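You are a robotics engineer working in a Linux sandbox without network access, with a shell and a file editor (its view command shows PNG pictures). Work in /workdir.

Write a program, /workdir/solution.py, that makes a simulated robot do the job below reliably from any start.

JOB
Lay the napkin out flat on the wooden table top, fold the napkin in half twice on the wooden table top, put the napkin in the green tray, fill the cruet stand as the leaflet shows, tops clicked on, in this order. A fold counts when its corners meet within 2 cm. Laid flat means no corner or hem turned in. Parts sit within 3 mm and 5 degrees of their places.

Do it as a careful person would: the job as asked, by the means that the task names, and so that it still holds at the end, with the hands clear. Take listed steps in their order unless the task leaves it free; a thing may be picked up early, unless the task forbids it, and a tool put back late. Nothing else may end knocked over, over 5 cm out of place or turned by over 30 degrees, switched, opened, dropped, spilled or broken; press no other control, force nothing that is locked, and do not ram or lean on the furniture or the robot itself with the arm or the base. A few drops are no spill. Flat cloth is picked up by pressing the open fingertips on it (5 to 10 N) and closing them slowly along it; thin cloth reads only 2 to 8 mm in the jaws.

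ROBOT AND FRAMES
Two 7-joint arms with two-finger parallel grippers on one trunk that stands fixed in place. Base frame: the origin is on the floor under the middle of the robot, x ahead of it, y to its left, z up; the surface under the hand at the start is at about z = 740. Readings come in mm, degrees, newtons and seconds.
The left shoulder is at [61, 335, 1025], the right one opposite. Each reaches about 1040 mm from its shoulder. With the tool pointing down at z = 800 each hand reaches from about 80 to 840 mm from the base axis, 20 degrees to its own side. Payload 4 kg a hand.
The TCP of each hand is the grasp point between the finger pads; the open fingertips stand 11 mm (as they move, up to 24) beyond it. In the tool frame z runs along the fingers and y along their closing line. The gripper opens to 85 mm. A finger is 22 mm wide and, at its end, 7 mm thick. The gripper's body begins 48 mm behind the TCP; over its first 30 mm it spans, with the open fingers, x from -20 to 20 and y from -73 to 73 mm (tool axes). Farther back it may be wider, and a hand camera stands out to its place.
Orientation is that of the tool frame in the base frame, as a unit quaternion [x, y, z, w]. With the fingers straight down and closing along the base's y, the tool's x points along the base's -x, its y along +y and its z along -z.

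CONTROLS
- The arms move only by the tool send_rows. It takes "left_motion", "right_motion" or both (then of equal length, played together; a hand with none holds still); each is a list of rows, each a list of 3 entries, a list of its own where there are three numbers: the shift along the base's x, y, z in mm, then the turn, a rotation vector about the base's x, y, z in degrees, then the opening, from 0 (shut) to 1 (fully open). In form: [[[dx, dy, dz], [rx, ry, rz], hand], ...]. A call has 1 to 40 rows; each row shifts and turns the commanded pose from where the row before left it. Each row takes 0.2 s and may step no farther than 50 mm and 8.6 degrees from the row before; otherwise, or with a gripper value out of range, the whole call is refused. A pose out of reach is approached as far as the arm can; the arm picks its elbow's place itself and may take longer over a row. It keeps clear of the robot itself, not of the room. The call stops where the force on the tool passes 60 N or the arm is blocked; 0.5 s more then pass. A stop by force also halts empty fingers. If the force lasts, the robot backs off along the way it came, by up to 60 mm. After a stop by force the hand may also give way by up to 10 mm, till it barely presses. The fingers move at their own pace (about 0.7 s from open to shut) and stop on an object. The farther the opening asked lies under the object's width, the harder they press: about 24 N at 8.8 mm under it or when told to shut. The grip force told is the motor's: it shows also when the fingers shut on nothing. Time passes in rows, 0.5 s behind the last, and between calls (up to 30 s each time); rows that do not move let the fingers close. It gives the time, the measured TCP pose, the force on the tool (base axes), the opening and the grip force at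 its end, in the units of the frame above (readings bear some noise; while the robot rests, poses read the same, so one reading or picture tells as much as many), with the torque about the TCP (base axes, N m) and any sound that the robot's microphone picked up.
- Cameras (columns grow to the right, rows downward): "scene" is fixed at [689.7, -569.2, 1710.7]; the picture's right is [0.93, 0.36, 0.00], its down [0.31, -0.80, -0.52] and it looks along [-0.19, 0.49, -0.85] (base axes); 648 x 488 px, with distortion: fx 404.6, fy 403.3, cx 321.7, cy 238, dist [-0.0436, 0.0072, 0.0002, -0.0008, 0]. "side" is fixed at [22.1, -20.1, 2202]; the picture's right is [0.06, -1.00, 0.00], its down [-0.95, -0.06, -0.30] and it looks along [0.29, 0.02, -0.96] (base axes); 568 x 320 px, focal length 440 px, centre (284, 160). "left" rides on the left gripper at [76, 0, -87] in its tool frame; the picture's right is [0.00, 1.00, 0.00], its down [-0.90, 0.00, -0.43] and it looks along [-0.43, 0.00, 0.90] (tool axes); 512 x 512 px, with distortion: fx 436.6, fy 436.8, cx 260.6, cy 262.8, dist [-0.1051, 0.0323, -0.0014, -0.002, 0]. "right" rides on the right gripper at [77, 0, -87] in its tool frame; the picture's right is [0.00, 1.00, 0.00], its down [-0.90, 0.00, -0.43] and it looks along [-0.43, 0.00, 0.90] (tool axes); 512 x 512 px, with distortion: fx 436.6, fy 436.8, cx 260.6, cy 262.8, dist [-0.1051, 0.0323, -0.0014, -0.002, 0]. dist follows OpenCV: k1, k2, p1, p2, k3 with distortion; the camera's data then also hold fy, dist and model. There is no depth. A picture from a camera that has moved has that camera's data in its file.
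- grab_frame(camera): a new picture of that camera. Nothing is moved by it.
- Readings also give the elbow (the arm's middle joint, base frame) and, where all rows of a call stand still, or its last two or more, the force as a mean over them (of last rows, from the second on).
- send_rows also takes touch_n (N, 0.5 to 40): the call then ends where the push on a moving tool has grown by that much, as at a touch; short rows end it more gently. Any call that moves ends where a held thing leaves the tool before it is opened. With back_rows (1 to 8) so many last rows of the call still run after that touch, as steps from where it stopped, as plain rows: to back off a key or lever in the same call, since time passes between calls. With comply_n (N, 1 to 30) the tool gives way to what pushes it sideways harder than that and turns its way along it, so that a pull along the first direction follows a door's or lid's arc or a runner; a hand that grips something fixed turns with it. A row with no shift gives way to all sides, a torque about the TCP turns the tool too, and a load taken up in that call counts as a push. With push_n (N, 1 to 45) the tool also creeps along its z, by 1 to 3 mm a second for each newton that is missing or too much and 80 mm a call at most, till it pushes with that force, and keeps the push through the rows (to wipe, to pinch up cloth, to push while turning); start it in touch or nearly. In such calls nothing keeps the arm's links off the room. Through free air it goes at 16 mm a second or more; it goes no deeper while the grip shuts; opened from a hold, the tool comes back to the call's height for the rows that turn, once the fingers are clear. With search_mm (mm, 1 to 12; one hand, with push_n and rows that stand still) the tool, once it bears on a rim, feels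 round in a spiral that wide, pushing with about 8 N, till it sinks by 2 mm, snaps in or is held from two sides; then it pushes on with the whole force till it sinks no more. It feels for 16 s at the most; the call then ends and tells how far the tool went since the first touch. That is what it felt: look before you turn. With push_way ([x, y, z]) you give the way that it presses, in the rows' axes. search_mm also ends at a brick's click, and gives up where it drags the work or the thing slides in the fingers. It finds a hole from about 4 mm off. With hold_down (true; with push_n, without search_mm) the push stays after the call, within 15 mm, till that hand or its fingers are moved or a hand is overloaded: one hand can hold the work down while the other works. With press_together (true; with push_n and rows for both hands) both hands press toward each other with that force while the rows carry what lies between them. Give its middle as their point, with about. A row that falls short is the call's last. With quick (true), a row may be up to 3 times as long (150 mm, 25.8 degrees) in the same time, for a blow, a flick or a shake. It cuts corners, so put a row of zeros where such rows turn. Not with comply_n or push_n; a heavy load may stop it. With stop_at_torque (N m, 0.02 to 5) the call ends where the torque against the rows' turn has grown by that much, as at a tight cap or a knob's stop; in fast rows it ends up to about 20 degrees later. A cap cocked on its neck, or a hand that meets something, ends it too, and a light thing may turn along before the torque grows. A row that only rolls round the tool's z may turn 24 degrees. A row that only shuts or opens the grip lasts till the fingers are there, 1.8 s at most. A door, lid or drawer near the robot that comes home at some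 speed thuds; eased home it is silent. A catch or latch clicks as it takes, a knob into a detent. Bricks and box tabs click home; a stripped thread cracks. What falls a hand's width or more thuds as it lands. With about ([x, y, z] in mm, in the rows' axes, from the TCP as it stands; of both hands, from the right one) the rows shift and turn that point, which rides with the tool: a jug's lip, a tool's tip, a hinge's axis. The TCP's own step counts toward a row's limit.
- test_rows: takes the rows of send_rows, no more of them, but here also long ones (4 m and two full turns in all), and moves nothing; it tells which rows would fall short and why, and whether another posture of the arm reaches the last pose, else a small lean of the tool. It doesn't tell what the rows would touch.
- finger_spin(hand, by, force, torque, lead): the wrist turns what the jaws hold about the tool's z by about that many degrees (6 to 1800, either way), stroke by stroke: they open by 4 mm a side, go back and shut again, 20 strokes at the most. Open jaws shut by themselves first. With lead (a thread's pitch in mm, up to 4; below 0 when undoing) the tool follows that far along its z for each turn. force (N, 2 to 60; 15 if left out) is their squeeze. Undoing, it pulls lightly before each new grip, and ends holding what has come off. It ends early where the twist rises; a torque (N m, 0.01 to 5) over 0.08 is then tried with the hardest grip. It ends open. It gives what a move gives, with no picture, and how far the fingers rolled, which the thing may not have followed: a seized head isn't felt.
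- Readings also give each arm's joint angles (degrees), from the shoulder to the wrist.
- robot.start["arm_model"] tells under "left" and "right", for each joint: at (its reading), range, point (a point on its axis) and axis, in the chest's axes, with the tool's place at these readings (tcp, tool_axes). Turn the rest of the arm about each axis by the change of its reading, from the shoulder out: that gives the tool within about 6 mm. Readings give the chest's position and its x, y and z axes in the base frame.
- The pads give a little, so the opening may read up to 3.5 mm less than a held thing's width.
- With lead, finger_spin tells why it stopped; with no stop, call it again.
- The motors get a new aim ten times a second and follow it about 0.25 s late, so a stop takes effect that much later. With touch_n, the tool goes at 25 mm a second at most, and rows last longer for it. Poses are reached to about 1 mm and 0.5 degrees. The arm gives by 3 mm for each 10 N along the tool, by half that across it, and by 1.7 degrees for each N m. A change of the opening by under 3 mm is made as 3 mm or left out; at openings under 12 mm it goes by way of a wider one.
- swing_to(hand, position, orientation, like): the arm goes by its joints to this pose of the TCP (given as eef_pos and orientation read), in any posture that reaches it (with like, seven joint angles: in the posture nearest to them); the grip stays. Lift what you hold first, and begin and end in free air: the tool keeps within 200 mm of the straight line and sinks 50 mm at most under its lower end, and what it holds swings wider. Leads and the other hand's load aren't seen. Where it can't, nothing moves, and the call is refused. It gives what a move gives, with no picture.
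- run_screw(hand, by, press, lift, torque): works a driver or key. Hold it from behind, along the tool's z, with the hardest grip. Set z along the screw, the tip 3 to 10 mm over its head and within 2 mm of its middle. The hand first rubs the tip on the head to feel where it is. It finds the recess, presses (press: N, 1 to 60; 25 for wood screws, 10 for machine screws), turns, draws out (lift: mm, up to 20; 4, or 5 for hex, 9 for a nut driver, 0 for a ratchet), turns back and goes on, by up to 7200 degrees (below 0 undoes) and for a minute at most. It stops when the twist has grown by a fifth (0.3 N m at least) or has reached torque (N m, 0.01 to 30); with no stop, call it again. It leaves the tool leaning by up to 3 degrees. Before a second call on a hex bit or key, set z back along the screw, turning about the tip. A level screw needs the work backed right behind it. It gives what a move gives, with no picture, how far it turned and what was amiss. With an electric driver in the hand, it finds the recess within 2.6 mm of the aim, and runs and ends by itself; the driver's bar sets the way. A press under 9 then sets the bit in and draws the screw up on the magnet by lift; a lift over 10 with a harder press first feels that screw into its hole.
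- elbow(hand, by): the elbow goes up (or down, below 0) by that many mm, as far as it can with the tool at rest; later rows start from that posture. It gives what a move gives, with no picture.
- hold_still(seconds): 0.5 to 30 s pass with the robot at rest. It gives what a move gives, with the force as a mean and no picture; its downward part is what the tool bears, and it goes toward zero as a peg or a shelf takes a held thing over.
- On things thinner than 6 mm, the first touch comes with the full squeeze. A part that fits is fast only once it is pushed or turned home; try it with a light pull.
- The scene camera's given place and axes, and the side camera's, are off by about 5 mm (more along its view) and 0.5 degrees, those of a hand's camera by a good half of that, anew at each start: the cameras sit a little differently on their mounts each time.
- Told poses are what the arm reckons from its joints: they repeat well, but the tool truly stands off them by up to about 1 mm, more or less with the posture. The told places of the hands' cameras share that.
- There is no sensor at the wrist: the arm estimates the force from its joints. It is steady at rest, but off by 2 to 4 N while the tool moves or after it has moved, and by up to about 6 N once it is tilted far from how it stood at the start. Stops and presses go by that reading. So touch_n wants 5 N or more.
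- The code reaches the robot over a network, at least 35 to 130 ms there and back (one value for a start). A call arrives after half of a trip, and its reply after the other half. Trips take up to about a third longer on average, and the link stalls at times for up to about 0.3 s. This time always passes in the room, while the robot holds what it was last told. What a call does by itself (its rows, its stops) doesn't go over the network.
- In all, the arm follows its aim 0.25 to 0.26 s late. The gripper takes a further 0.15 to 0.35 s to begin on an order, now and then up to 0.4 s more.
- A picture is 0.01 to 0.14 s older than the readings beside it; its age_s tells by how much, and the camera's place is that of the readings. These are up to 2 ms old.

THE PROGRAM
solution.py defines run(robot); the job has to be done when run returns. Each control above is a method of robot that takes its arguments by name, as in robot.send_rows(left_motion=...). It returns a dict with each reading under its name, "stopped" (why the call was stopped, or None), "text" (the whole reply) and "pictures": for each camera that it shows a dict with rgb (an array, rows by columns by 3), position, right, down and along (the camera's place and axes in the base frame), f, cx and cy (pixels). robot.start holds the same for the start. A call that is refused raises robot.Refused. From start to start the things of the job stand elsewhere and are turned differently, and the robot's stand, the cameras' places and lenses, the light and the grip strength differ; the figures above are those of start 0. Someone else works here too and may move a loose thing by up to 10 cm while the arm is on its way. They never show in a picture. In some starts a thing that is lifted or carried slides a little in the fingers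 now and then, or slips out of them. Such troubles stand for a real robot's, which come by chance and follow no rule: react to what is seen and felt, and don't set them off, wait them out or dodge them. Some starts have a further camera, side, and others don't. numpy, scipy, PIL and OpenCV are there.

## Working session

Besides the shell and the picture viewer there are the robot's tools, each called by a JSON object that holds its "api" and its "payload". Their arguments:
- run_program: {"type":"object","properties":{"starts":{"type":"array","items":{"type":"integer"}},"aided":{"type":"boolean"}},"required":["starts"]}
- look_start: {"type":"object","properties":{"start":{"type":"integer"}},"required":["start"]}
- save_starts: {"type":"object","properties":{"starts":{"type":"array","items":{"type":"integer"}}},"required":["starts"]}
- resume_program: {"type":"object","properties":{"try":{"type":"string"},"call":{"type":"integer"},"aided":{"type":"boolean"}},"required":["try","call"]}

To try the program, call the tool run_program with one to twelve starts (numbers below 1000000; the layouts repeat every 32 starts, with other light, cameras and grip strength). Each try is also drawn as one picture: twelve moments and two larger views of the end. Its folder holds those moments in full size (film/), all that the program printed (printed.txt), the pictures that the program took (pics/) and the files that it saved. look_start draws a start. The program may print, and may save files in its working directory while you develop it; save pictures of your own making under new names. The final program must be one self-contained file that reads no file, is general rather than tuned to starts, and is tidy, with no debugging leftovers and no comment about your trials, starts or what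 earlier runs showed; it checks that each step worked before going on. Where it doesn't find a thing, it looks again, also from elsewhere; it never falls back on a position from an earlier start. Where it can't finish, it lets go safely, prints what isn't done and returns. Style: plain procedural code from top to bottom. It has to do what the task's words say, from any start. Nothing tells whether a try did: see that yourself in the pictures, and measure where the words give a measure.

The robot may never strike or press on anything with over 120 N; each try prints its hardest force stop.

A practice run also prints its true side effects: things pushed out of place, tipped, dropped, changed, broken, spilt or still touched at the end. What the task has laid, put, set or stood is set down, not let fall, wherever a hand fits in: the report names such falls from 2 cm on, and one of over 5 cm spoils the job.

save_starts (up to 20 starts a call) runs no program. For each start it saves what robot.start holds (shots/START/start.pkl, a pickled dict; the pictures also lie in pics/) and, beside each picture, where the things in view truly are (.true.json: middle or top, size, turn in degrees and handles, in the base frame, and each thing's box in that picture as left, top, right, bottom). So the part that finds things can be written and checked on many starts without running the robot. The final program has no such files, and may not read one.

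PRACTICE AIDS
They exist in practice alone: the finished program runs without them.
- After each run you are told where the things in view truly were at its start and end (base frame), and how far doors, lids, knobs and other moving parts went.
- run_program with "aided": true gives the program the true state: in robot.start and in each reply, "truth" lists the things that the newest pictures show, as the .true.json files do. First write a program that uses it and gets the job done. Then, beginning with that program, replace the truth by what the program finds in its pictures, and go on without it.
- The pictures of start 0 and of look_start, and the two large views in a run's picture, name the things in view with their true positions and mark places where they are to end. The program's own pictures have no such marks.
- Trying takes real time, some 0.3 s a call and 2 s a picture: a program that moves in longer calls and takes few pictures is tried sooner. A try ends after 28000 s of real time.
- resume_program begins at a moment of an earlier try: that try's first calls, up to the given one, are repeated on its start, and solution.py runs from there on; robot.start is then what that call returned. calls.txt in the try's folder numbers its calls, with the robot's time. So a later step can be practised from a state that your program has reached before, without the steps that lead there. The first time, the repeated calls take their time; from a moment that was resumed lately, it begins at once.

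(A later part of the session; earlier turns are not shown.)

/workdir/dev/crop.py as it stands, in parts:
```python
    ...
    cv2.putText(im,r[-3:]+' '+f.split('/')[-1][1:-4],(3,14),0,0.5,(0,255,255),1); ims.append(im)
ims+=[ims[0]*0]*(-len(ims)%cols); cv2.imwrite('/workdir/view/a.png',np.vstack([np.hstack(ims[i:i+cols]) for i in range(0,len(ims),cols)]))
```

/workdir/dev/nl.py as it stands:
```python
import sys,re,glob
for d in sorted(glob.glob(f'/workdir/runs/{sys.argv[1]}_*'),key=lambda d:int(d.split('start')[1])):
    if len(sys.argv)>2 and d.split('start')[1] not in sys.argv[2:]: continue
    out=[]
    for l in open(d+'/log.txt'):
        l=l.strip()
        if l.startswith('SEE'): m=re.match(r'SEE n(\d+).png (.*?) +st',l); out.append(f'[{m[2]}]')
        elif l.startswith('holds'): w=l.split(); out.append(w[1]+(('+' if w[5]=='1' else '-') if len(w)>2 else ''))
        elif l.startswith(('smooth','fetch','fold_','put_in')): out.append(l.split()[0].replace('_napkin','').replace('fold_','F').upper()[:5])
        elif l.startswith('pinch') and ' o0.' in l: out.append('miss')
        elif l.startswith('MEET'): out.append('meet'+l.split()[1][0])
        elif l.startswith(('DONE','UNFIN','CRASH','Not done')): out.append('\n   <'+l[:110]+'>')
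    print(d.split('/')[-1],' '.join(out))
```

{"api": "run_program", "payload": {"starts": [192,194,196,197,199,204,206,208,209,210,216,219], "aided": true}}

```text
start 192: the program ran to its end; ended at 378 s after 230 calls; force stops 0; side effects: none; picture: runs/063_start192/film.png
truly, at the start (base frame, mm): napkin middle [419.0, 5.0, 757.0], its own corners [[390.0, 35.0, 741.0], [473.0, 78.0, 761.0], [559.0, 19.0, 741.0], [340.0, -84.0, 747.0]], 32% lying open; wooden table top top [635.0, -135.0, 740.0], turned -90.0 degrees; napkin tray top [421.0, 302.0, 745.0], turned -91.0 degrees; cruet stand middle [383.0, -164.0, 761.0], turned 135.0 degrees; oil cruet middle [570.0, -203.0, 802.0], turned -18.0 degrees; vinegar cruet middle [731.0, -324.0, 762.0], turned 91.0 degrees; cheese shaker middle [594.0, -105.0, 776.0], turned -71.0 degrees; chili shaker middle [527.0, -275.0, 784.0], turned -90.0 degrees; pourer middle [403.0, -418.0, 750.0], turned -135.0 degrees; pourer middle [420.0, -472.0, 753.0], turned -115.0 degrees; shaker top middle [510.0, -357.0, 756.0], turned -90.0 degrees; shaker top middle [528.0, -486.0, 748.0], turned 5.0 degrees; white serving board middle [475.0, -275.0, 744.0], turned -90.0 degrees; green tray middle [421.0, 302.0, 751.0], turned -91.0 degrees
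truly, at the end (base frame, mm): napkin middle [405.0, 21.0, 741.0], its own corners [[252.0, 178.0, 741.0], [545.0, 157.0, 741.0], [565.0, -133.0, 741.0], [250.0, -124.0, 748.0]], 98% lying open; wooden table top top [635.0, -135.0, 740.0], turned -90.0 degrees; napkin tray top [421.0, 302.0, 745.0], turned -91.0 degrees; cruet stand middle [353.0, -591.0, 753.0], turned 136.0 degrees; oil cruet middle [610.0, -237.0, 802.0], turned -18.0 degrees; vinegar cruet middle [731.0, -324.0, 762.0], turned 91.0 degrees; cheese shaker middle [603.0, -326.0, 784.0], turned -71.0 degrees; chili shaker middle [527.0, -275.0, 784.0], turned -90.0 degrees; pourer middle [403.0, -418.0, 750.0], turned -135.0 degrees; pourer middle [420.0, -472.0, 753.0], turned -115.0 degrees; shaker top middle [510.0, -357.0, 756.0], turned -90.0 degrees; shaker top middle [528.0, -486.0, 748.0], turned 5.0 degrees; white serving board middle [475.0, -275.0, 744.0], turned -90.0 degrees; green tray middle [421.0, 302.0, 751.0], turned -91.0 degrees

start 194: the program ran to its end; ended at 339 s after 216 calls; force stops 0; side effects: none; picture: runs/063_start194/film.png
truly, at the start (base frame, mm): napkin middle [413.0, -123.0, 754.0], its own corners [[389.0, -79.0, 741.0], [451.0, -65.0, 788.0], [554.0, -161.0, 741.0], [339.0, -196.0, 741.0]], 35% lying open; wooden table top top [585.0, -285.0, 740.0], turned -90.0 degrees; napkin tray top [331.0, 219.0, 745.0], turned -90.0 degrees; cruet stand middle [308.0, -381.0, 761.0], turned 28.0 degrees; oil cruet middle [475.0, -260.0, 794.0], turned 125.0 degrees; vinegar cruet middle [566.0, -471.0, 802.0], turned -141.0 degrees; cheese shaker middle [482.0, -365.0, 784.0], turned 81.0 degrees; chili shaker middle [475.0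, -497.0, 784.0], turned 147.0 degrees; pourer middle [262.0, -571.0, 753.0], turned -100.0 degrees; pourer middle [379.0, -608.0, 753.0], turned 142.0 degrees; shaker top middle [454.0, -619.0, 748.0], turned 133.0 degrees; shaker top middle [585.0, -613.0, 748.0], turned -24.0 degrees; white serving board middle [425.0, -425.0, 744.0], turned -90.0 degrees; green tray middle [331.0, 219.0, 751.0], turned -90.0 degrees; cruet leaflet middle [756.0, -263.0, 873.0], turned -93.0 degrees
truly, at the end (base frame, mm): napkin middle [476.0, -110.0, 744.0], its own corners [[622.0, 39.0, 741.0], [600.0, -231.0, 741.0], [381.0, -242.0, 745.0], [348.0, 2.0, 741.0]], 83% lying open; wooden table top top [585.0, -285.0, 740.0], turned -90.0 degrees; napkin tray top [331.0, 219.0, 745.0], turned -90.0 degrees; cruet stand middle [305.0, -718.0, 753.0], turned 27.0 degrees; oil cruet middle [562.0, -390.0, 802.0], turned 124.0 degrees; vinegar cruet middle [566.0, -471.0, 802.0], turned -141.0 degrees; cheese shaker middle [473.0, -390.0, 784.0], turned 80.0 degrees; chili shaker middle [475.0, -497.0, 784.0], turned 147.0 degrees; pourer middle [262.0, -571.0, 753.0], turned -100.0 degrees; pourer middle [379.0, -608.0, 753.0], turned 142.0 degrees; shaker top middle [454.0, -619.0, 748.0], turned 133.0 degrees; shaker top middle [585.0, -613.0, 748.0], turned -24.0 degrees; white serving board middle [425.0, -425.0, 744.0], turned -90.0 degrees; cruet leaflet middle [756.0, -263.0, 873.0], turned -93.0 degrees

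start 196: the program ran to its end; ended at 332 s after 173 calls; force stops 0; side effects: none; picture: runs/063_start196/film.png
truly, at the start (base frame, mm): napkin middle [461.0, 6.0, 759.0], its own corners [[442.0, 42.0, 741.0], [492.0, 87.0, 749.0], [534.0, 57.0, 752.0], [380.0, -91.0, 741.0]], 28% lying open; wooden table top top [585.0, -135.0, 740.0], turned -90.0 degrees; napkin tray top [374.0, 308.0, 745.0], turned -91.0 degrees; cruet stand middle [350.0, -235.0, 761.0], turned -90.0 degrees; oil cruet middle [543.0, -231.0, 802.0], turned -113.0 degrees; vinegar cruet middle [464.0, -435.0, 794.0], turned -96.0 degrees; cheese shaker middle [564.0, -88.0, 763.0], turned -172.0 degrees; chili shaker middle [588.0, -306.0, 784.0], turned -71.0 degrees; pourer middle [407.0, -402.0, 753.0], turned 77.0 degrees; pourer middle [324.0, -417.0, 753.0], turned 16.0 degrees; shaker top middle [460.0, -357.0, 756.0], turned -90.0 degrees; shaker top middle [534.0, -418.0, 748.0], turned -119.0 degrees; white serving board middle [425.0, -275.0, 744.0], turned -90.0 degrees; green tray middle [374.0, 308.0, 751.0], turned -91.0 degrees; cruet leaflet middle [756.0, -91.0, 873.0], turned -89.0 degrees
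truly, at the end (base frame, mm): napkin middle [479.0, 26.0, 756.0], its own corners [[469.0, 1.0, 746.0], [634.0, 26.0, 745.0], [519.0, 27.0, 741.0], [294.0, -5.0, 742.0]], 31% lying open; wooden table top top [585.0, -135.0, 740.0], turned -90.0 degrees; napkin tray top [374.0, 308.0, 745.0], turned -91.0 degrees; cruet stand middle [379.0, -543.0, 753.0], turned -90.0 degrees; oil cruet middle [543.0, -231.0, 802.0], turned -113.0 degrees; vinegar cruet middle [464.0, -435.0, 794.0], turned -96.0 degrees; cheese shaker middle [476.0, -272.0, 771.0], turned -126.0 degrees; chili shaker middle [588.0, -306.0, 784.0], turned -71.0 degrees; pourer middle [407.0, -402.0, 753.0], turned 77.0 degrees; pourer middle [324.0, -417.0, 753.0], turned 16.0 degrees; shaker top middle [460.0, -357.0, 756.0], turned -90.0 degrees; shaker top middle [534.0, -418.0, 748.0], turned -119.0 degrees; white serving board middle [425.0, -275.0, 744.0], turned -90.0 degrees; cruet leaflet middle [756.0, -91.0, 873.0], turned -89.0 degrees

start 197: the program ran to its end; ended at 222 s after 144 calls; force stops 0; side effects: none; picture: runs/063_start197/film.png
truly, at the start (base frame, mm): napkin middle [451.0, -32.0, 756.0], its own corners [[417.0, 0.0, 741.0], [484.0, 47.0, 741.0], [613.0, -37.0, 741.0], [382.0, -131.0, 741.0]], 37% lying open; wooden table top top [635.0, -185.0, 740.0], turned -90.0 degrees; napkin tray top [379.0, 282.0, 745.0], turned -93.0 degrees; cruet stand middle [365.0, -217.0, 761.0], turned -118.0 degrees; oil cruet middle [599.0, -292.0, 802.0], turned -167.0 degrees; vinegar cruet middle [745.0, -431.0, 794.0], turned 124.0 degrees; cheese shaker middle [586.0, -149.0, 776.0], turned 121.0 degrees; chili shaker middle [550.0, -526.0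, 776.0], turned -70.0 degrees; pourer middle [488.0, -487.0, 753.0], turned 5.0 degrees; pourer middle [460.0, -543.0, 753.0], turned 3.0 degrees; shaker top middle [497.0, -386.0, 756.0], turned -114.0 degrees; shaker top middle [587.0, -377.0, 756.0], turned -100.0 degrees; white serving board middle [475.0, -325.0, 744.0], turned -90.0 degrees; green tray middle [379.0, 282.0, 751.0], turned -93.0 degrees; cruet leaflet middle [784.0, -156.0, 873.0], turned -87.0 degrees
truly, at the end (base frame, mm): napkin middle [470.0, 33.0, 742.0], its own corners [[312.0, -38.0, 742.0], [625.0, -41.0, 741.0], [629.0, -39.0, 744.0], [320.0, -40.0, 742.0]], 50% lying open; wooden table top top [635.0, -185.0, 740.0], turned -90.0 degrees; napkin tray top [379.0, 282.0, 745.0], turned -93.0 degrees; cruet stand middle [357.0, -633.0, 753.0], turned -118.0 degrees; oil cruet middle [599.0, -292.0, 802.0], turned -167.0 degrees; vinegar cruet middle [745.0, -431.0, 794.0], turned 124.0 degrees; cheese shaker middle [510.0, -289.0, 784.0], turned 120.0 degrees; chili shaker middle [550.0, -526.0, 776.0], turned -70.0 degrees; pourer middle [488.0, -487.0, 753.0], turned 5.0 degrees; pourer middle [460.0, -543.0, 753.0], turned 3.0 degrees; shaker top middle [497.0, -386.0, 756.0], turned -114.0 degrees; shaker top middle [587.0, -377.0, 756.0], turned -100.0 degrees; green tray middle [379.0, 282.0, 751.0], turned -93.0 degrees; cruet leaflet middle [784.0, -156.0, 873.0], turned -87.0 degrees; white serving board middle [475.0, -325.0, 744.0], turned -90.0 degrees

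start 199: the program ran to its end; ended at 350 s after 190 calls; force stops 0; side effects: none; picture: runs/063_start199/film.png
truly, at the start (base frame, mm): napkin middle [595.0, -165.0, 755.0], its own corners [[556.0, -138.0, 741.0], [596.0, -73.0, 744.0], [733.0, -154.0, 741.0], [512.0, -264.0, 741.0]], 36% lying open; wooden table top top [735.0, -335.0, 740.0], turned -90.0 degrees; napkin tray top [493.0, 130.0, 745.0], turned -94.0 degrees; cruet stand middle [444.0, -418.0, 761.0], turned 35.0 degrees; oil cruet middle [724.0, -279.0, 794.0], turned -40.0 degrees; vinegar cruet middle [682.0, -620.0, 794.0], turned 0.0 degrees; cheese shaker middle [652.0, -395.0, 784.0], turned 177.0 degrees; chili shaker middle [627.0, -475.0, 784.0], turned -90.0 degrees; pourer middle [568.0, -708.0, 753.0], turned -178.0 degrees; pourer middle [491.0, -634.0, 753.0], turned -155.0 degrees; shaker top middle [610.0, -557.0, 756.0], turned -90.0 degrees; shaker top middle [824.0, -559.0, 748.0], turned -24.0 degrees; green tray middle [493.0, 130.0, 751.0], turned -94.0 degrees; white serving board middle [575.0, -475.0, 744.0], turned -90.0 degrees
truly, at the end (base frame, mm): napkin middle [575.0, -166.0, 757.0], its own corners [[453.0, -135.0, 741.0], [478.0, -167.0, 741.0], [710.0, -148.0, 759.0], [698.0, -206.0, 747.0]], 24% lying open; wooden table top top [735.0, -335.0, 740.0], turned -90.0 degrees; napkin tray top [493.0, 130.0, 745.0], turned -94.0 degrees; cruet stand middle [465.0, -472.0, 761.0], turned 35.0 degrees; oil cruet middle [556.0, -591.0, 770.0], turned 31.0 degrees; vinegar cruet middle [682.0, -620.0, 794.0], turned 0.0 degrees; cheese shaker middle [652.0, -395.0, 784.0], turned 177.0 degrees; chili shaker middle [627.0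, -475.0, 784.0], turned -90.0 degrees; pourer middle [568.0, -708.0, 753.0], turned -178.0 degrees; pourer middle [491.0, -634.0, 753.0], turned -155.0 degrees; shaker top middle [650.0, -564.0, 756.0], turned -60.0 degrees; shaker top middle [824.0, -559.0, 748.0], turned -24.0 degrees; white serving board middle [575.0, -475.0, 744.0], turned -90.0 degrees; green tray middle [493.0, 130.0, 751.0], turned -94.0 degrees

start 204: the program ran to its end; ended at 382 s after 228 calls; force stops 0; side effects: none; picture: runs/063_start204/film.png
truly, at the start (base frame, mm): napkin middle [481.0, -6.0, 756.0], its own corners [[465.0, 27.0, 741.0], [510.0, 72.0, 750.0], [627.0, -11.0, 746.0], [418.0, -89.0, 741.0]], 32% lying open; wooden table top top [685.0, -135.0, 740.0], turned -90.0 degrees; napkin tray top [417.0, 305.0, 745.0], turned -96.0 degrees; cruet stand middle [406.0, -177.0, 761.0], turned -77.0 degrees; oil cruet middle [662.0, -184.0, 802.0], turned 77.0 degrees; vinegar cruet middle [660.0, -275.0, 802.0], turned -90.0 degrees; cheese shaker middle [573.0, -110.0, 776.0], turned -15.0 degrees; chili shaker middle [786.0, -353.0, 776.0], turned 8.0 degrees; pourer middle [385.0, -376.0, 761.0], turned -21.0 degrees; pourer middle [509.0, -345.0, 761.0], turned 150.0 degrees; shaker top middle [560.0, -357.0, 756.0], turned -90.0 degrees; shaker top middle [629.0, -441.0, 748.0], turned 48.0 degrees; white serving board middle [525.0, -275.0, 744.0], turned -90.0 degrees; green tray middle [417.0, 305.0, 751.0], turned -96.0 degrees
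truly, at the end (base frame, mm): napkin middle [495.0, 18.0, 742.0], its own corners [[348.0, 184.0, 741.0], [633.0, 121.0, 743.0], [649.0, -140.0, 744.0], [334.0, -126.0, 745.0]], 96% lying open; wooden table top top [685.0, -135.0, 740.0], turned -90.0 degrees; napkin tray top [417.0, 305.0, 745.0], turned -96.0 degrees; cruet stand middle [458.0, -496.0, 753.0], turned -77.0 degrees; oil cruet middle [579.0, -240.0, 802.0], turned 77.0 degrees; vinegar cruet middle [660.0, -275.0, 802.0], turned -90.0 degrees; cheese shaker middle [451.0, -304.0, 784.0], turned -15.0 degrees; chili shaker middle [786.0, -353.0, 776.0], turned 8.0 degrees; pourer middle [385.0, -376.0, 761.0], turned -21.0 degrees; pourer middle [509.0, -345.0, 761.0], turned 150.0 degrees; shaker top middle [560.0, -357.0, 756.0], turned -90.0 degrees; shaker top middle [629.0, -441.0, 748.0], turned 48.0 degrees; white serving board middle [525.0, -275.0, 744.0], turned -90.0 degrees; green tray middle [417.0, 305.0, 751.0], turned -96.0 degrees

start 206: the program ran to its end; ended at 278 s after 164 calls; force stops 0; side effects: none; picture: runs/063_start206/film.png
truly, at the start (base frame, mm): napkin middle [450.0, -52.0, 754.0], its own corners [[423.0, -4.0, 740.0], [487.0, 33.0, 748.0], [611.0, -68.0, 741.0], [363.0, -135.0, 741.0]], 38% lying open; wooden table top top [635.0, -235.0, 740.0], turned -90.0 degrees; napkin tray top [385.0, 245.0, 745.0], turned -107.0 degrees; cruet stand middle [350.0, -339.0, 761.0], turned 119.0 degrees; oil cruet middle [536.0, -299.0, 802.0], turned -180.0 degrees; vinegar cruet middle [706.0, -406.0, 794.0], turned -107.0 degrees; cheese shaker middle [507.0, -202.0, 776.0], turned 76.0 degrees; chili shaker middle [604.0, -390.0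, 784.0], turned -15.0 degrees; pourer middle [365.0, -456.0, 761.0], turned 71.0 degrees; pourer middle [404.0, -559.0, 753.0], turned -81.0 degrees; shaker top middle [510.0, -457.0, 756.0], turned -90.0 degrees; shaker top middle [593.0, -544.0, 748.0], turned 58.0 degrees; white serving board middle [475.0, -375.0, 744.0], turned -90.0 degrees; green tray middle [385.0, 245.0, 751.0], turned -107.0 degrees; cruet leaflet middle [787.0, -136.0, 873.0], turned -92.0 degrees
truly, at the end (base frame, mm): napkin middle [392.0, 251.0, 748.0], its own corners [[451.0, 160.0, 756.0], [452.0, 157.0, 746.0], [456.0, 176.0, 749.0], [454.0, 172.0, 748.0]], 26% lying open; wooden table top top [635.0, -235.0, 740.0], turned -90.0 degrees; napkin tray top [385.0, 245.0, 745.0], turned -107.0 degrees; cruet stand middle [358.0, -690.0, 753.0], turned 119.0 degrees; oil cruet middle [526.0, -338.0, 802.0], turned -180.0 degrees; vinegar cruet middle [706.0, -406.0, 794.0], turned -107.0 degrees; cheese shaker middle [437.0, -434.0, 784.0], turned 76.0 degrees; chili shaker middle [604.0, -390.0, 784.0], turned -15.0 degrees; pourer middle [363.0, -455.0, 761.0], turned 160.0 degrees; pourer middle [404.0, -559.0, 753.0], turned -81.0 degrees; shaker top middle [510.0, -457.0, 756.0], turned -90.0 degrees; shaker top middle [593.0, -544.0, 748.0], turned 58.0 degrees; white serving board middle [475.0, -375.0, 744.0], turned -90.0 degrees; green tray middle [385.0, 245.0, 751.0], turned -107.0 degrees

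start 208: the program ran to its end; ended at 387 s after 249 calls; force stops 0; side effects: none; picture: runs/063_start208/film.png
truly, at the start (base frame, mm): napkin middle [522.0, -86.0, 760.0], its own corners [[479.0, -62.0, 740.0], [530.0, -3.0, 747.0], [674.0, -57.0, 741.0], [446.0, -188.0, 772.0]], 37% lying open; wooden table top top [685.0, -185.0, 740.0], turned -90.0 degrees; napkin tray top [420.0, 278.0, 745.0], turned -91.0 degrees; cruet stand middle [500.0, -180.0, 759.0], turned 71.0 degrees; oil cruet middle [672.0, -271.0, 802.0], turned 152.0 degrees; vinegar cruet middle [811.0, -365.0, 794.0], turned 76.0 degrees; cheese shaker middle [667.0, -162.0, 776.0], turned 168.0 degrees; chili shaker middle [767.0, -442.0, 776.0], turned -91.0 degrees; pourer middle [452.0, -500.0, 753.0], turned -141.0 degrees; pourer middle [505.0, -428.0, 761.0], turned 109.0 degrees; shaker top middle [560.0, -407.0, 756.0], turned -90.0 degrees; shaker top middle [634.0, -509.0, 748.0], turned 158.0 degrees; white serving board middle [525.0, -325.0, 744.0], turned -90.0 degrees; green tray middle [420.0, 278.0, 751.0], turned -91.0 degrees; cruet leaflet middle [815.0, -85.0, 873.0], turned -90.0 degrees
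truly, at the end (base frame, mm): napkin middle [392.0, 275.0, 749.0], its own corners [[433.0, 177.0, 746.0], [443.0, 193.0, 749.0], [428.0, 181.0, 748.0], [435.0, 177.0, 747.0]], 24% lying open; wooden table top top [685.0, -185.0, 740.0], turned -90.0 degrees; napkin tray top [420.0, 278.0, 745.0], turned -91.0 degrees; cruet stand middle [445.0, -322.0, 761.0], turned 70.0 degrees; oil cruet middle [653.0, -289.0, 802.0], turned 152.0 degrees; vinegar cruet middle [811.0, -365.0, 794.0], turned 76.0 degrees; cheese shaker middle [661.0, -377.0, 784.0], turned 168.0 degrees; chili shaker middle [767.0, -442.0, 776.0], turned -91.0 degrees; pourer middle [452.0, -500.0, 753.0], turned -141.0 degrees; pourer middle [505.0, -428.0, 761.0], turned 109.0 degrees; shaker top middle [560.0, -407.0, 756.0], turned -90.0 degrees; shaker top middle [634.0, -509.0, 748.0], turned 158.0 degrees; white serving board middle [525.0, -325.0, 744.0], turned -90.0 degrees; green tray middle [420.0, 278.0, 751.0], turned -91.0 degrees

start 209: the program ran to its end; ended at 387 s after 248 calls; force stops 0; side effects: none; picture: runs/063_start209/film.png
truly, at the start (base frame, mm): napkin middle [438.0, -137.0, 754.0], its own corners [[405.0, -104.0, 741.0], [432.0, -39.0, 750.0], [559.0, -101.0, 741.0], [364.0, -230.0, 741.0]], 34% lying open; wooden table top top [585.0, -285.0, 740.0], turned -90.0 degrees; napkin tray top [348.0, 163.0, 745.0], turned -93.0 degrees; cruet stand middle [347.0, -292.0, 760.0], turned 63.0 degrees; oil cruet middle [549.0, -237.0, 762.0], turned -2.0 degrees; vinegar cruet middle [673.0, -580.0, 794.0], turned -160.0 degrees; cheese shaker middle [477.0, -345.0, 784.0], turned -90.0 degrees; chili shaker middle [525.0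, -594.0, 762.0], turned 1.0 degrees; pourer middle [287.0, -427.0, 761.0], turned 86.0 degrees; pourer middle [395.0, -448.0, 761.0], turned 38.0 degrees; shaker top middle [447.0, -461.0, 756.0], turned 10.0 degrees; shaker top middle [652.0, -463.0, 748.0], turned 172.0 degrees; white serving board middle [425.0, -425.0, 744.0], turned -90.0 degrees; green tray middle [348.0, 163.0, 751.0], turned -93.0 degrees; cruet leaflet middle [754.0, -182.0, 873.0], turned -84.0 degrees
truly, at the end (base frame, mm): napkin middle [453.0, -133.0, 742.0], its own corners [[589.0, 28.0, 742.0], [621.0, -264.0, 741.0], [329.0, -307.0, 747.0], [279.0, -1.0, 742.0]], 97% lying open; wooden table top top [585.0, -285.0, 740.0], turned -90.0 degrees; napkin tray top [348.0, 163.0, 745.0], turned -93.0 degrees; cruet stand middle [343.0, -643.0, 753.0], turned 62.0 degrees; oil cruet middle [536.0, -428.0, 771.0], turned -2.0 degrees; vinegar cruet middle [673.0, -580.0, 794.0], turned -160.0 degrees; cheese shaker middle [465.0, -387.0, 784.0], turned -99.0 degrees; chili shaker middle [525.0, -594.0, 762.0], turned 1.0 degrees; pourer middle [287.0, -427.0, 761.0], turned 86.0 degrees; pourer middle [395.0, -448.0, 761.0], turned 38.0 degrees; shaker top middle [447.0, -461.0, 756.0], turned 10.0 degrees; shaker top middle [652.0, -463.0, 748.0], turned 172.0 degrees; white serving board middle [425.0, -425.0, 744.0], turned -90.0 degrees; cruet leaflet middle [754.0, -182.0, 873.0], turned -84.0 degrees; green tray middle [348.0, 163.0, 751.0], turned -93.0 degrees

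start 210: the program ran to its end; ended at 345 s after 235 calls; force stops 0; side effects: none; picture: runs/063_start210/film.png
truly, at the start (base frame, mm): napkin middle [423.0, -193.0, 756.0], its own corners [[383.0, -160.0, 741.0], [435.0, -98.0, 741.0], [584.0, -180.0, 741.0], [353.0, -293.0, 772.0]], 38% lying open; wooden table top top [585.0, -285.0, 740.0], turned -90.0 degrees; napkin tray top [340.0, 204.0, 745.0], turned -102.0 degrees; cruet stand middle [342.0, -322.0, 761.0], turned -55.0 degrees; oil cruet middle [551.0, -329.0, 802.0], turned 160.0 degrees; vinegar cruet middle [466.0, -624.0, 794.0], turned -141.0 degrees; cheese shaker middle [477.0, -345.0, 784.0], turned -90.0 degrees; chili shaker middle [570.0, -594.0, 776.0], turned 130.0 degrees; pourer middle [314.0, -594.0, 750.0], turned 62.0 degrees; pourer middle [393.0, -604.0, 753.0], turned 124.0 degrees; shaker top middle [460.0, -507.0, 756.0], turned -90.0 degrees; shaker top middle [483.0, -431.0, 756.0], turned -94.0 degrees; white serving board middle [425.0, -425.0, 744.0], turned -90.0 degrees; cruet leaflet middle [727.0, -244.0, 873.0], turned -91.0 degrees; green tray middle [340.0, 204.0, 751.0], turned -102.0 degrees
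truly, at the end (base frame, mm): napkin middle [383.0, -103.0, 741.0], its own corners [[223.0, -251.0, 741.0], [222.0, 43.0, 741.0], [537.0, 51.0, 750.0], [537.0, -261.0, 744.0]], 97% lying open; wooden table top top [585.0, -285.0, 740.0], turned -90.0 degrees; napkin tray top [340.0, 204.0, 745.0], turned -102.0 degrees; cruet stand middle [311.0, -729.0, 753.0], turned -55.0 degrees; oil cruet middle [561.0, -385.0, 802.0], turned 160.0 degrees; vinegar cruet middle [466.0, -624.0, 794.0], turned -141.0 degrees; cheese shaker middle [401.0, -432.0, 784.0], turned -90.0 degrees; chili shaker middle [570.0, -594.0, 776.0], turned 130.0 degrees; pourer middle [314.0, -594.0, 750.0], turned 62.0 degrees; pourer middle [393.0, -604.0, 753.0], turned 124.0 degrees; shaker top middle [460.0, -507.0, 756.0], turned -90.0 degrees; shaker top middle [483.0, -431.0, 756.0], turned -94.0 degrees; white serving board middle [425.0, -425.0, 744.0], turned -90.0 degrees; cruet leaflet middle [727.0, -244.0, 873.0], turned -91.0 degrees; green tray middle [340.0, 204.0, 751.0], turned -102.0 degrees

start 216: the program ran to its end; ended at 350 s after 212 calls; force stops 0; side effects: none; picture: runs/063_start216/film.png
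truly, at the start (base frame, mm): napkin middle [596.0, -117.0, 756.0], its own corners [[558.0, -92.0, 741.0], [599.0, -32.0, 746.0], [746.0, -91.0, 741.0], [537.0, -216.0, 744.0]], 35% lying open; wooden table top top [735.0, -285.0, 740.0], turned -90.0 degrees; napkin tray top [472.0, 190.0, 745.0], turned -90.0 degrees; cruet stand middle [506.0, -365.0, 761.0], turned 7.0 degrees; oil cruet middle [610.0, -250.0, 794.0], turned -97.0 degrees; vinegar cruet middle [837.0, -447.0, 762.0], turned -84.0 degrees; cheese shaker middle [695.0, -326.0, 784.0], turned 150.0 degrees; chili shaker middle [631.0, -453.0, 784.0], turned -105.0 degrees; pourer middle [478.0, -596.0, 753.0], turned 24.0 degrees; pourer middle [413.0, -525.0, 761.0], turned -95.0 degrees; shaker top middle [610.0, -594.0, 748.0], turned -25.0 degrees; shaker top middle [718.0, -530.0, 756.0], turned -31.0 degrees; green tray middle [472.0, 190.0, 751.0], turned -90.0 degrees; white serving board middle [575.0, -425.0, 744.0], turned -90.0 degrees
truly, at the end (base frame, mm): napkin middle [453.0, -58.0, 744.0], its own corners [[383.0, -132.0, 741.0], [393.0, -141.0, 745.0], [378.0, -134.0, 741.0], [388.0, -137.0, 742.0]], 26% lying open; wooden table top top [735.0, -285.0, 740.0], turned -90.0 degrees; napkin tray top [472.0, 190.0, 745.0], turned -90.0 degrees; cruet stand middle [463.0, -417.0, 761.0], turned 7.0 degrees; oil cruet middle [553.0, -491.0, 802.0], turned -97.0 degrees; vinegar cruet middle [837.0, -447.0, 762.0], turned -84.0 degrees; cheese shaker middle [664.0, -385.0, 784.0], turned 149.0 degrees; chili shaker middle [631.0, -453.0, 784.0], turned -105.0 degrees; pourer middle [478.0, -596.0, 753.0], turned 24.0 degrees; pourer middle [411.0, -524.0, 761.0], turned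 171.0 degrees; shaker top middle [610.0, -594.0, 748.0], turned -25.0 degrees; shaker top middle [718.0, -530.0, 756.0], turned -31.0 degrees; white serving board middle [575.0, -425.0, 744.0], turned -90.0 degrees

start 219: the program ran to its end; ended at 356 s after 225 calls; force stops 0; side effects: none; picture: runs/063_start219/film.png
truly, at the start (base frame, mm): napkin middle [443.0, -192.0, 757.0], its own corners [[410.0, -159.0, 741.0], [451.0, -103.0, 748.0], [506.0, -141.0, 743.0], [396.0, -275.0, 767.0]], 27% lying open; wooden table top top [585.0, -285.0, 740.0], turned -90.0 degrees; napkin tray top [353.0, 199.0, 745.0], turned -96.0 degrees; cruet stand middle [317.0, -294.0, 760.0], turned 47.0 degrees; oil cruet middle [544.0, -222.0, 794.0], turned 62.0 degrees; vinegar cruet middle [572.0, -618.0, 794.0], turned -53.0 degrees; cheese shaker middle [512.0, -343.0, 784.0], turned 93.0 degrees; chili shaker middle [477.0, -425.0, 784.0], turned -90.0 degrees; pourer middle [414.0, -592.0, 753.0], turned -125.0 degrees; pourer middle [299.0, -521.0, 761.0], turned 131.0 degrees; shaker top middle [460.0, -507.0, 756.0], turned -90.0 degrees; shaker top middle [569.0, -488.0, 756.0], turned 16.0 degrees; white serving board middle [425.0, -425.0, 744.0], turned -90.0 degrees; green tray middle [353.0, 199.0, 751.0], turned -96.0 degrees; cruet leaflet middle [736.0, -201.0, 873.0], turned -93.0 degrees
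truly, at the end (base frame, mm): napkin middle [455.0, -101.0, 743.0], its own corners [[331.0, 55.0, 741.0], [599.0, 37.0, 741.0], [604.0, -255.0, 741.0], [359.0, -224.0, 741.0]], 86% lying open; wooden table top top [585.0, -285.0, 740.0], turned -90.0 degrees; napkin tray top [353.0, 199.0, 745.0], turned -96.0 degrees; cruet stand middle [311.0, -677.0, 753.0], turned 46.0 degrees; oil cruet middle [565.0, -389.0, 802.0], turned 62.0 degrees; vinegar cruet middle [572.0, -618.0, 794.0], turned -53.0 degrees; cheese shaker middle [512.0, -343.0, 784.0], turned 93.0 degrees; chili shaker middle [477.0, -425.0, 784.0], turned -90.0 degrees; pourer middle [414.0, -592.0, 753.0], turned -125.0 degrees; pourer middle [299.0, -521.0, 761.0], turned 131.0 degrees; shaker top middle [460.0, -507.0, 756.0], turned -90.0 degrees; shaker top middle [569.0, -488.0, 756.0], turned 16.0 degrees; white serving board middle [425.0, -425.0, 744.0], turned -90.0 degrees; cruet leaflet middle [736.0, -201.0, 873.0], turned -93.0 degrees
```

```bash
cd /workdir; python3 dev/nl.py 063 | cut -c1-420; grep -h "TIP combed\|TIP pre" runs/063_start{192,204,209,210,197,206}/log.txt | cut -c1-110
```

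```text
063_start192 
   <DONE first_look t15 real 33> [0.32] [0.38] 
   <DONE clear_work_area t103 real 219> [0.38] CC+ [0.94] SMOOT [0.95] SMOOT [0.96] CC+ miss [0.96] SMOOT CC- [0.95] SMOOT [0.98] 
   <UNFINISHED do_napkin time cap>
063_start194 
   <DONE first_look t15 real 36> [0.35] 
   <DONE clear_work_area t86 real 164> [0.35] None FETCH [0.31] None FETCH [0.38] CC- [0.89] SMOOT [0.92] SMOOT [0.94] SMOOT CC+ miss [0.81] SMOOT [0.83] SMOOT 
   <UNFINISHED do_napkin time cap>
063_start196 
   <DONE first_look t16 real 39> [0.28] 
   <DONE clear_work_area t78 real 162> [0.28] None FETCH [0.39] None FETCH [0.42] None FETCH [0.47] None FETCH [0.31] aC+ [0.3] None FETCH [0.31] 
   <UNFINISHED do_napkin time cap>
063_start197 
   <DONE first_look t14 real 30> [0.37] 
   <DONE clear_work_area t65 real 129> [0.37] Ca+ [0.92] SMOOT [0.92] CC+ [0.96] FFIRS 
   <UNFINISHED do_napkin the napkin could not be folded neatly and put in the tray>
063_start199 
   <DONE first_look t14 real 35> [0.36] 
   <DONE clear_work_area t64 real 137> [0.36] None FETCH [0.43] Ca- [0.58] CC+ [0.42] Ca+ [0.42] Ca+ [0.42] FETCH [0.28] None FETCH [0.24 gaps 41,59] 
   <UNFINISHED do_napkin time cap>
063_start204 
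   <DONE first_look t16 real 35> [0.33] [0.33] [0.33] [0.33] 
   <DONE clear_work_area t166 real 339> [0.34] None FETCH [0.43] None FETCH [0.4] CC- [0.71] CC+ [0.93] SMOOT [0.96] 
   <UNFINISHED do_napkin time cap>
063_start206 
   <DONE first_look t15 real 34> [0.38] 
   <DONE clear_work_area t83 real 165> [0.38] CC+ [0.98] FFIRS FSECO [0.27 gap 13] meetT [0.27 gap 13] [0.27 gap 16] PUT_I [0.26 gap 19] meetT 
   <DONE do_napkin t278 real 775>
063_start208 
   <DONE first_look t15 real 29> [0.37] [0.37] [0.37] [0.37] 
   <DONE clear_work_area t151 real 341> [0.62] CC+ [0.96] SMOOT CC- [0.98] FFIRS FSECO [0.26 gap 12] meetT [0.26 gap 12] [0.27 gap 22] PUT_I [0.24 gap 19] 
   <UNFINISHED do_napkin the napkin could not be folded neatly and put in the tray>
063_start209 
   <DONE first_look t15 real 30> [0.34] [0.34] [0.34] [0.34] 
   <DONE clear_work_area t151 real 308> [0.34] CC+ [0.8] CC+ [0.89] SMOOT [0.95] SMOOT CC+ miss [0.91] SMOOT [0.97] 
   <UNFINISHED do_napkin time cap>
063_start210 
   <DONE first_look t14 real 31> [0.38] [0.46] [0.46] [0.48] 
   <DONE clear_work_area t147 real 306> [0.49] aa+ [0.52] CC+ [0.73] CC- [0.94] SMOOT [0.97] 
   <UNFINISHED do_napkin time cap>
063_start216 
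   <DONE first_look t14 real 31> [0.35] 
   <DONE clear_work_area t79 real 160> [0.35] CC+ [0.95] SMOOT [0.96] CC+ miss [0.97] CC- [0.99] FFIRS FSECO [0.26 gap 17] meetF 
   <UNFINISHED do_napkin the napkin could not be folded neatly and put in the tray>
063_start219 
   <DONE first_look t15 real 34> [0.27] [0.4] [0.52] [0.52] 
   <DONE clear_work_area t118 real 249> [0.52] aC+ [0.6] Ca- [0.7] aC+ miss [0.73] CC+ miss [0.82] SMOOT [0.86] SMOOT 
   <UNFINISHED do_napkin time cap>
  TIP pre x015 l2 out 7 x 18 z8 o1.9 | r3 out 8 x 18 z22 o1.9 |
  TIP combed x017 l2 out 27 x 18 z1 o1.9 | r3 out 14 x 18 z1 o1.9 |
  TIP pre x025 l1 out 11 x 18 z25 o1.9 | r2 out 2 x 26 z33 o1.9 |
  TIP combed x027 l1 out 13 x 17 z1 o1.9 | r2 out 2 x 26 z5 o1.9 |
  TIP pre x031 l0 out 4 x -17 z25 o1.9 | r3 out 12 x 5 z7 o1.6 |
  TIP combed x033 l0 out 11 x -16 z1 o1.9 | r3 out 31 x 6 z7 o1.6 |
  TIP pre x026 l3 out -25 x 33 z1 o2.0 | r2 out 23 x -14 z9 o2.0 |
  TIP combed x028 l3 out -28 x 44 z1 o2.0 | r2 out 31 x -16 z1 o2.0 |
  TIP pre x033 l1 out -8 x 2 z20 o2.0 | r2 out 10 x 18 z6 o2.0 |
  TIP combed x035 l1 out 2 x -3 z5 o2.0 | r2 out 30 x 20 z3 o2.0 |
  TIP pre x022 l2 out 1 x -20 z0 o2.1 | r3 out 8 x 22 z22 o2.1 |
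  TIP combed x024 l2 out 33 x -13 z1 o2.1 | r3 out 14 x 21 z1 o2.1 |
  TIP pre x028 l3 out 19 x 11 z39 o1.8 | r0 out 14 x 18 z26 o2.1 |
  TIP combed x030 l3 out 19 x 11 z7 o1.8 | r0 out 14 x 19 z1 o2.1 |
  TIP pre x036 l0 out 13 x 13 z1 o1.8 | r1 out 9 x 24 z39 o2.1 |
  TIP combed x038 l0 out 25 x 13 z2 o1.8 | r1 out 8 x 24 z10 o2.1 |
  TIP pre x023 l2 out -11 x -1 z1 o2.4 | r3 out 16 x -41 z2 o1.9 |
  TIP combed x025 l2 out -14 x 6 z1 o2.4 | r3 out 19 x -37 z2 o1.9 |
  TIP pre x029 l1 out 4 x 20 z21 o1.9 | r2 out -20 x -31 z1 o1.9 |
  TIP combed x031 l1 out 15 x 19 z1 o1.9 | r2 out -11 x -22 z0 o1.9 |
  TIP pre x035 l1 out 12 x -21 z7 o1.9 | r0 out -3 x -15 z21 o1.9 |
  TIP combed x037 l1 out 30 x -20 z1 o1.9 | r0 out 10 x -18 z1 o1.9 |
  TIP pre x012 l2 out 4 x 18 z19 o1.9 | r3 out 8 x 5 z1 o1.9 |
  TIP combed x014 l2 out 16 x 17 z1 o1.9 | r3 out 41 x 4 z1 o1.9 |
  TIP pre x020 l1 out 6 x 16 z18 o1.9 | r2 out 5 x 16 z19 o1.9 |
  TIP combed x022 l1 out 15 x 16 z1 o1.9 | r2 out 16 x 17 z2 o1.9 |
  TIP pre x013 l2 out 6 x 21 z19 o2.2 | r3 out 3 x 17 z20 o2.2 |
  TIP combed x015 l2 out 15 x 20 z1 o2.2 | r3 out 13 x 18 z1 o2.2 |
```

```bash
cd /workdir; cat > dev/story.py <<'EOF'
import sys,glob,cv2,numpy as np,os
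# story.py RUN SCALE START[:from[:to]] ... [h]
run,scale=sys.argv[1],float(sys.argv[2]); H='h' in sys.argv; rows=[]
for a in sys.argv[3:]:
    if a=='h': continue
    p=a.split(':'); F=sorted(glob.glob(f'/workdir/runs/{run}_start{p[0]}/n*.png')); F=F[int(p[1]) if len(p)>1 else 0:int(p[2]) if len(p)>2 else None]
    row=[]; hs=[]
    for f in F:
        im=cv2.imread(f); cv2.putText(im,p[0]+' '+f[-8:-4],(4,16),0,0.55,(0,255,255),2); row.append(im)
        h=f[:-8]+'h'+f[-7:]; hs.append(cv2.imread(h) if os.path.exists(h) else im*0)
    rows.append(row)
    if H: rows.append(hs)
n=max(map(len,rows)); im=np.vstack([np.hstack(r+[r[0]*0]*(n-len(r))) for r in rows]); cv2.imwrite('/workdir/view/a.png',cv2.resize(im,None,fx=scale,fy=scale,interpolation=cv2.INTER_AREA))
EOF
python3 dev/story.py 063 0.7 192:2 194:1 216:1:7 h
```

```text
(no output)
```

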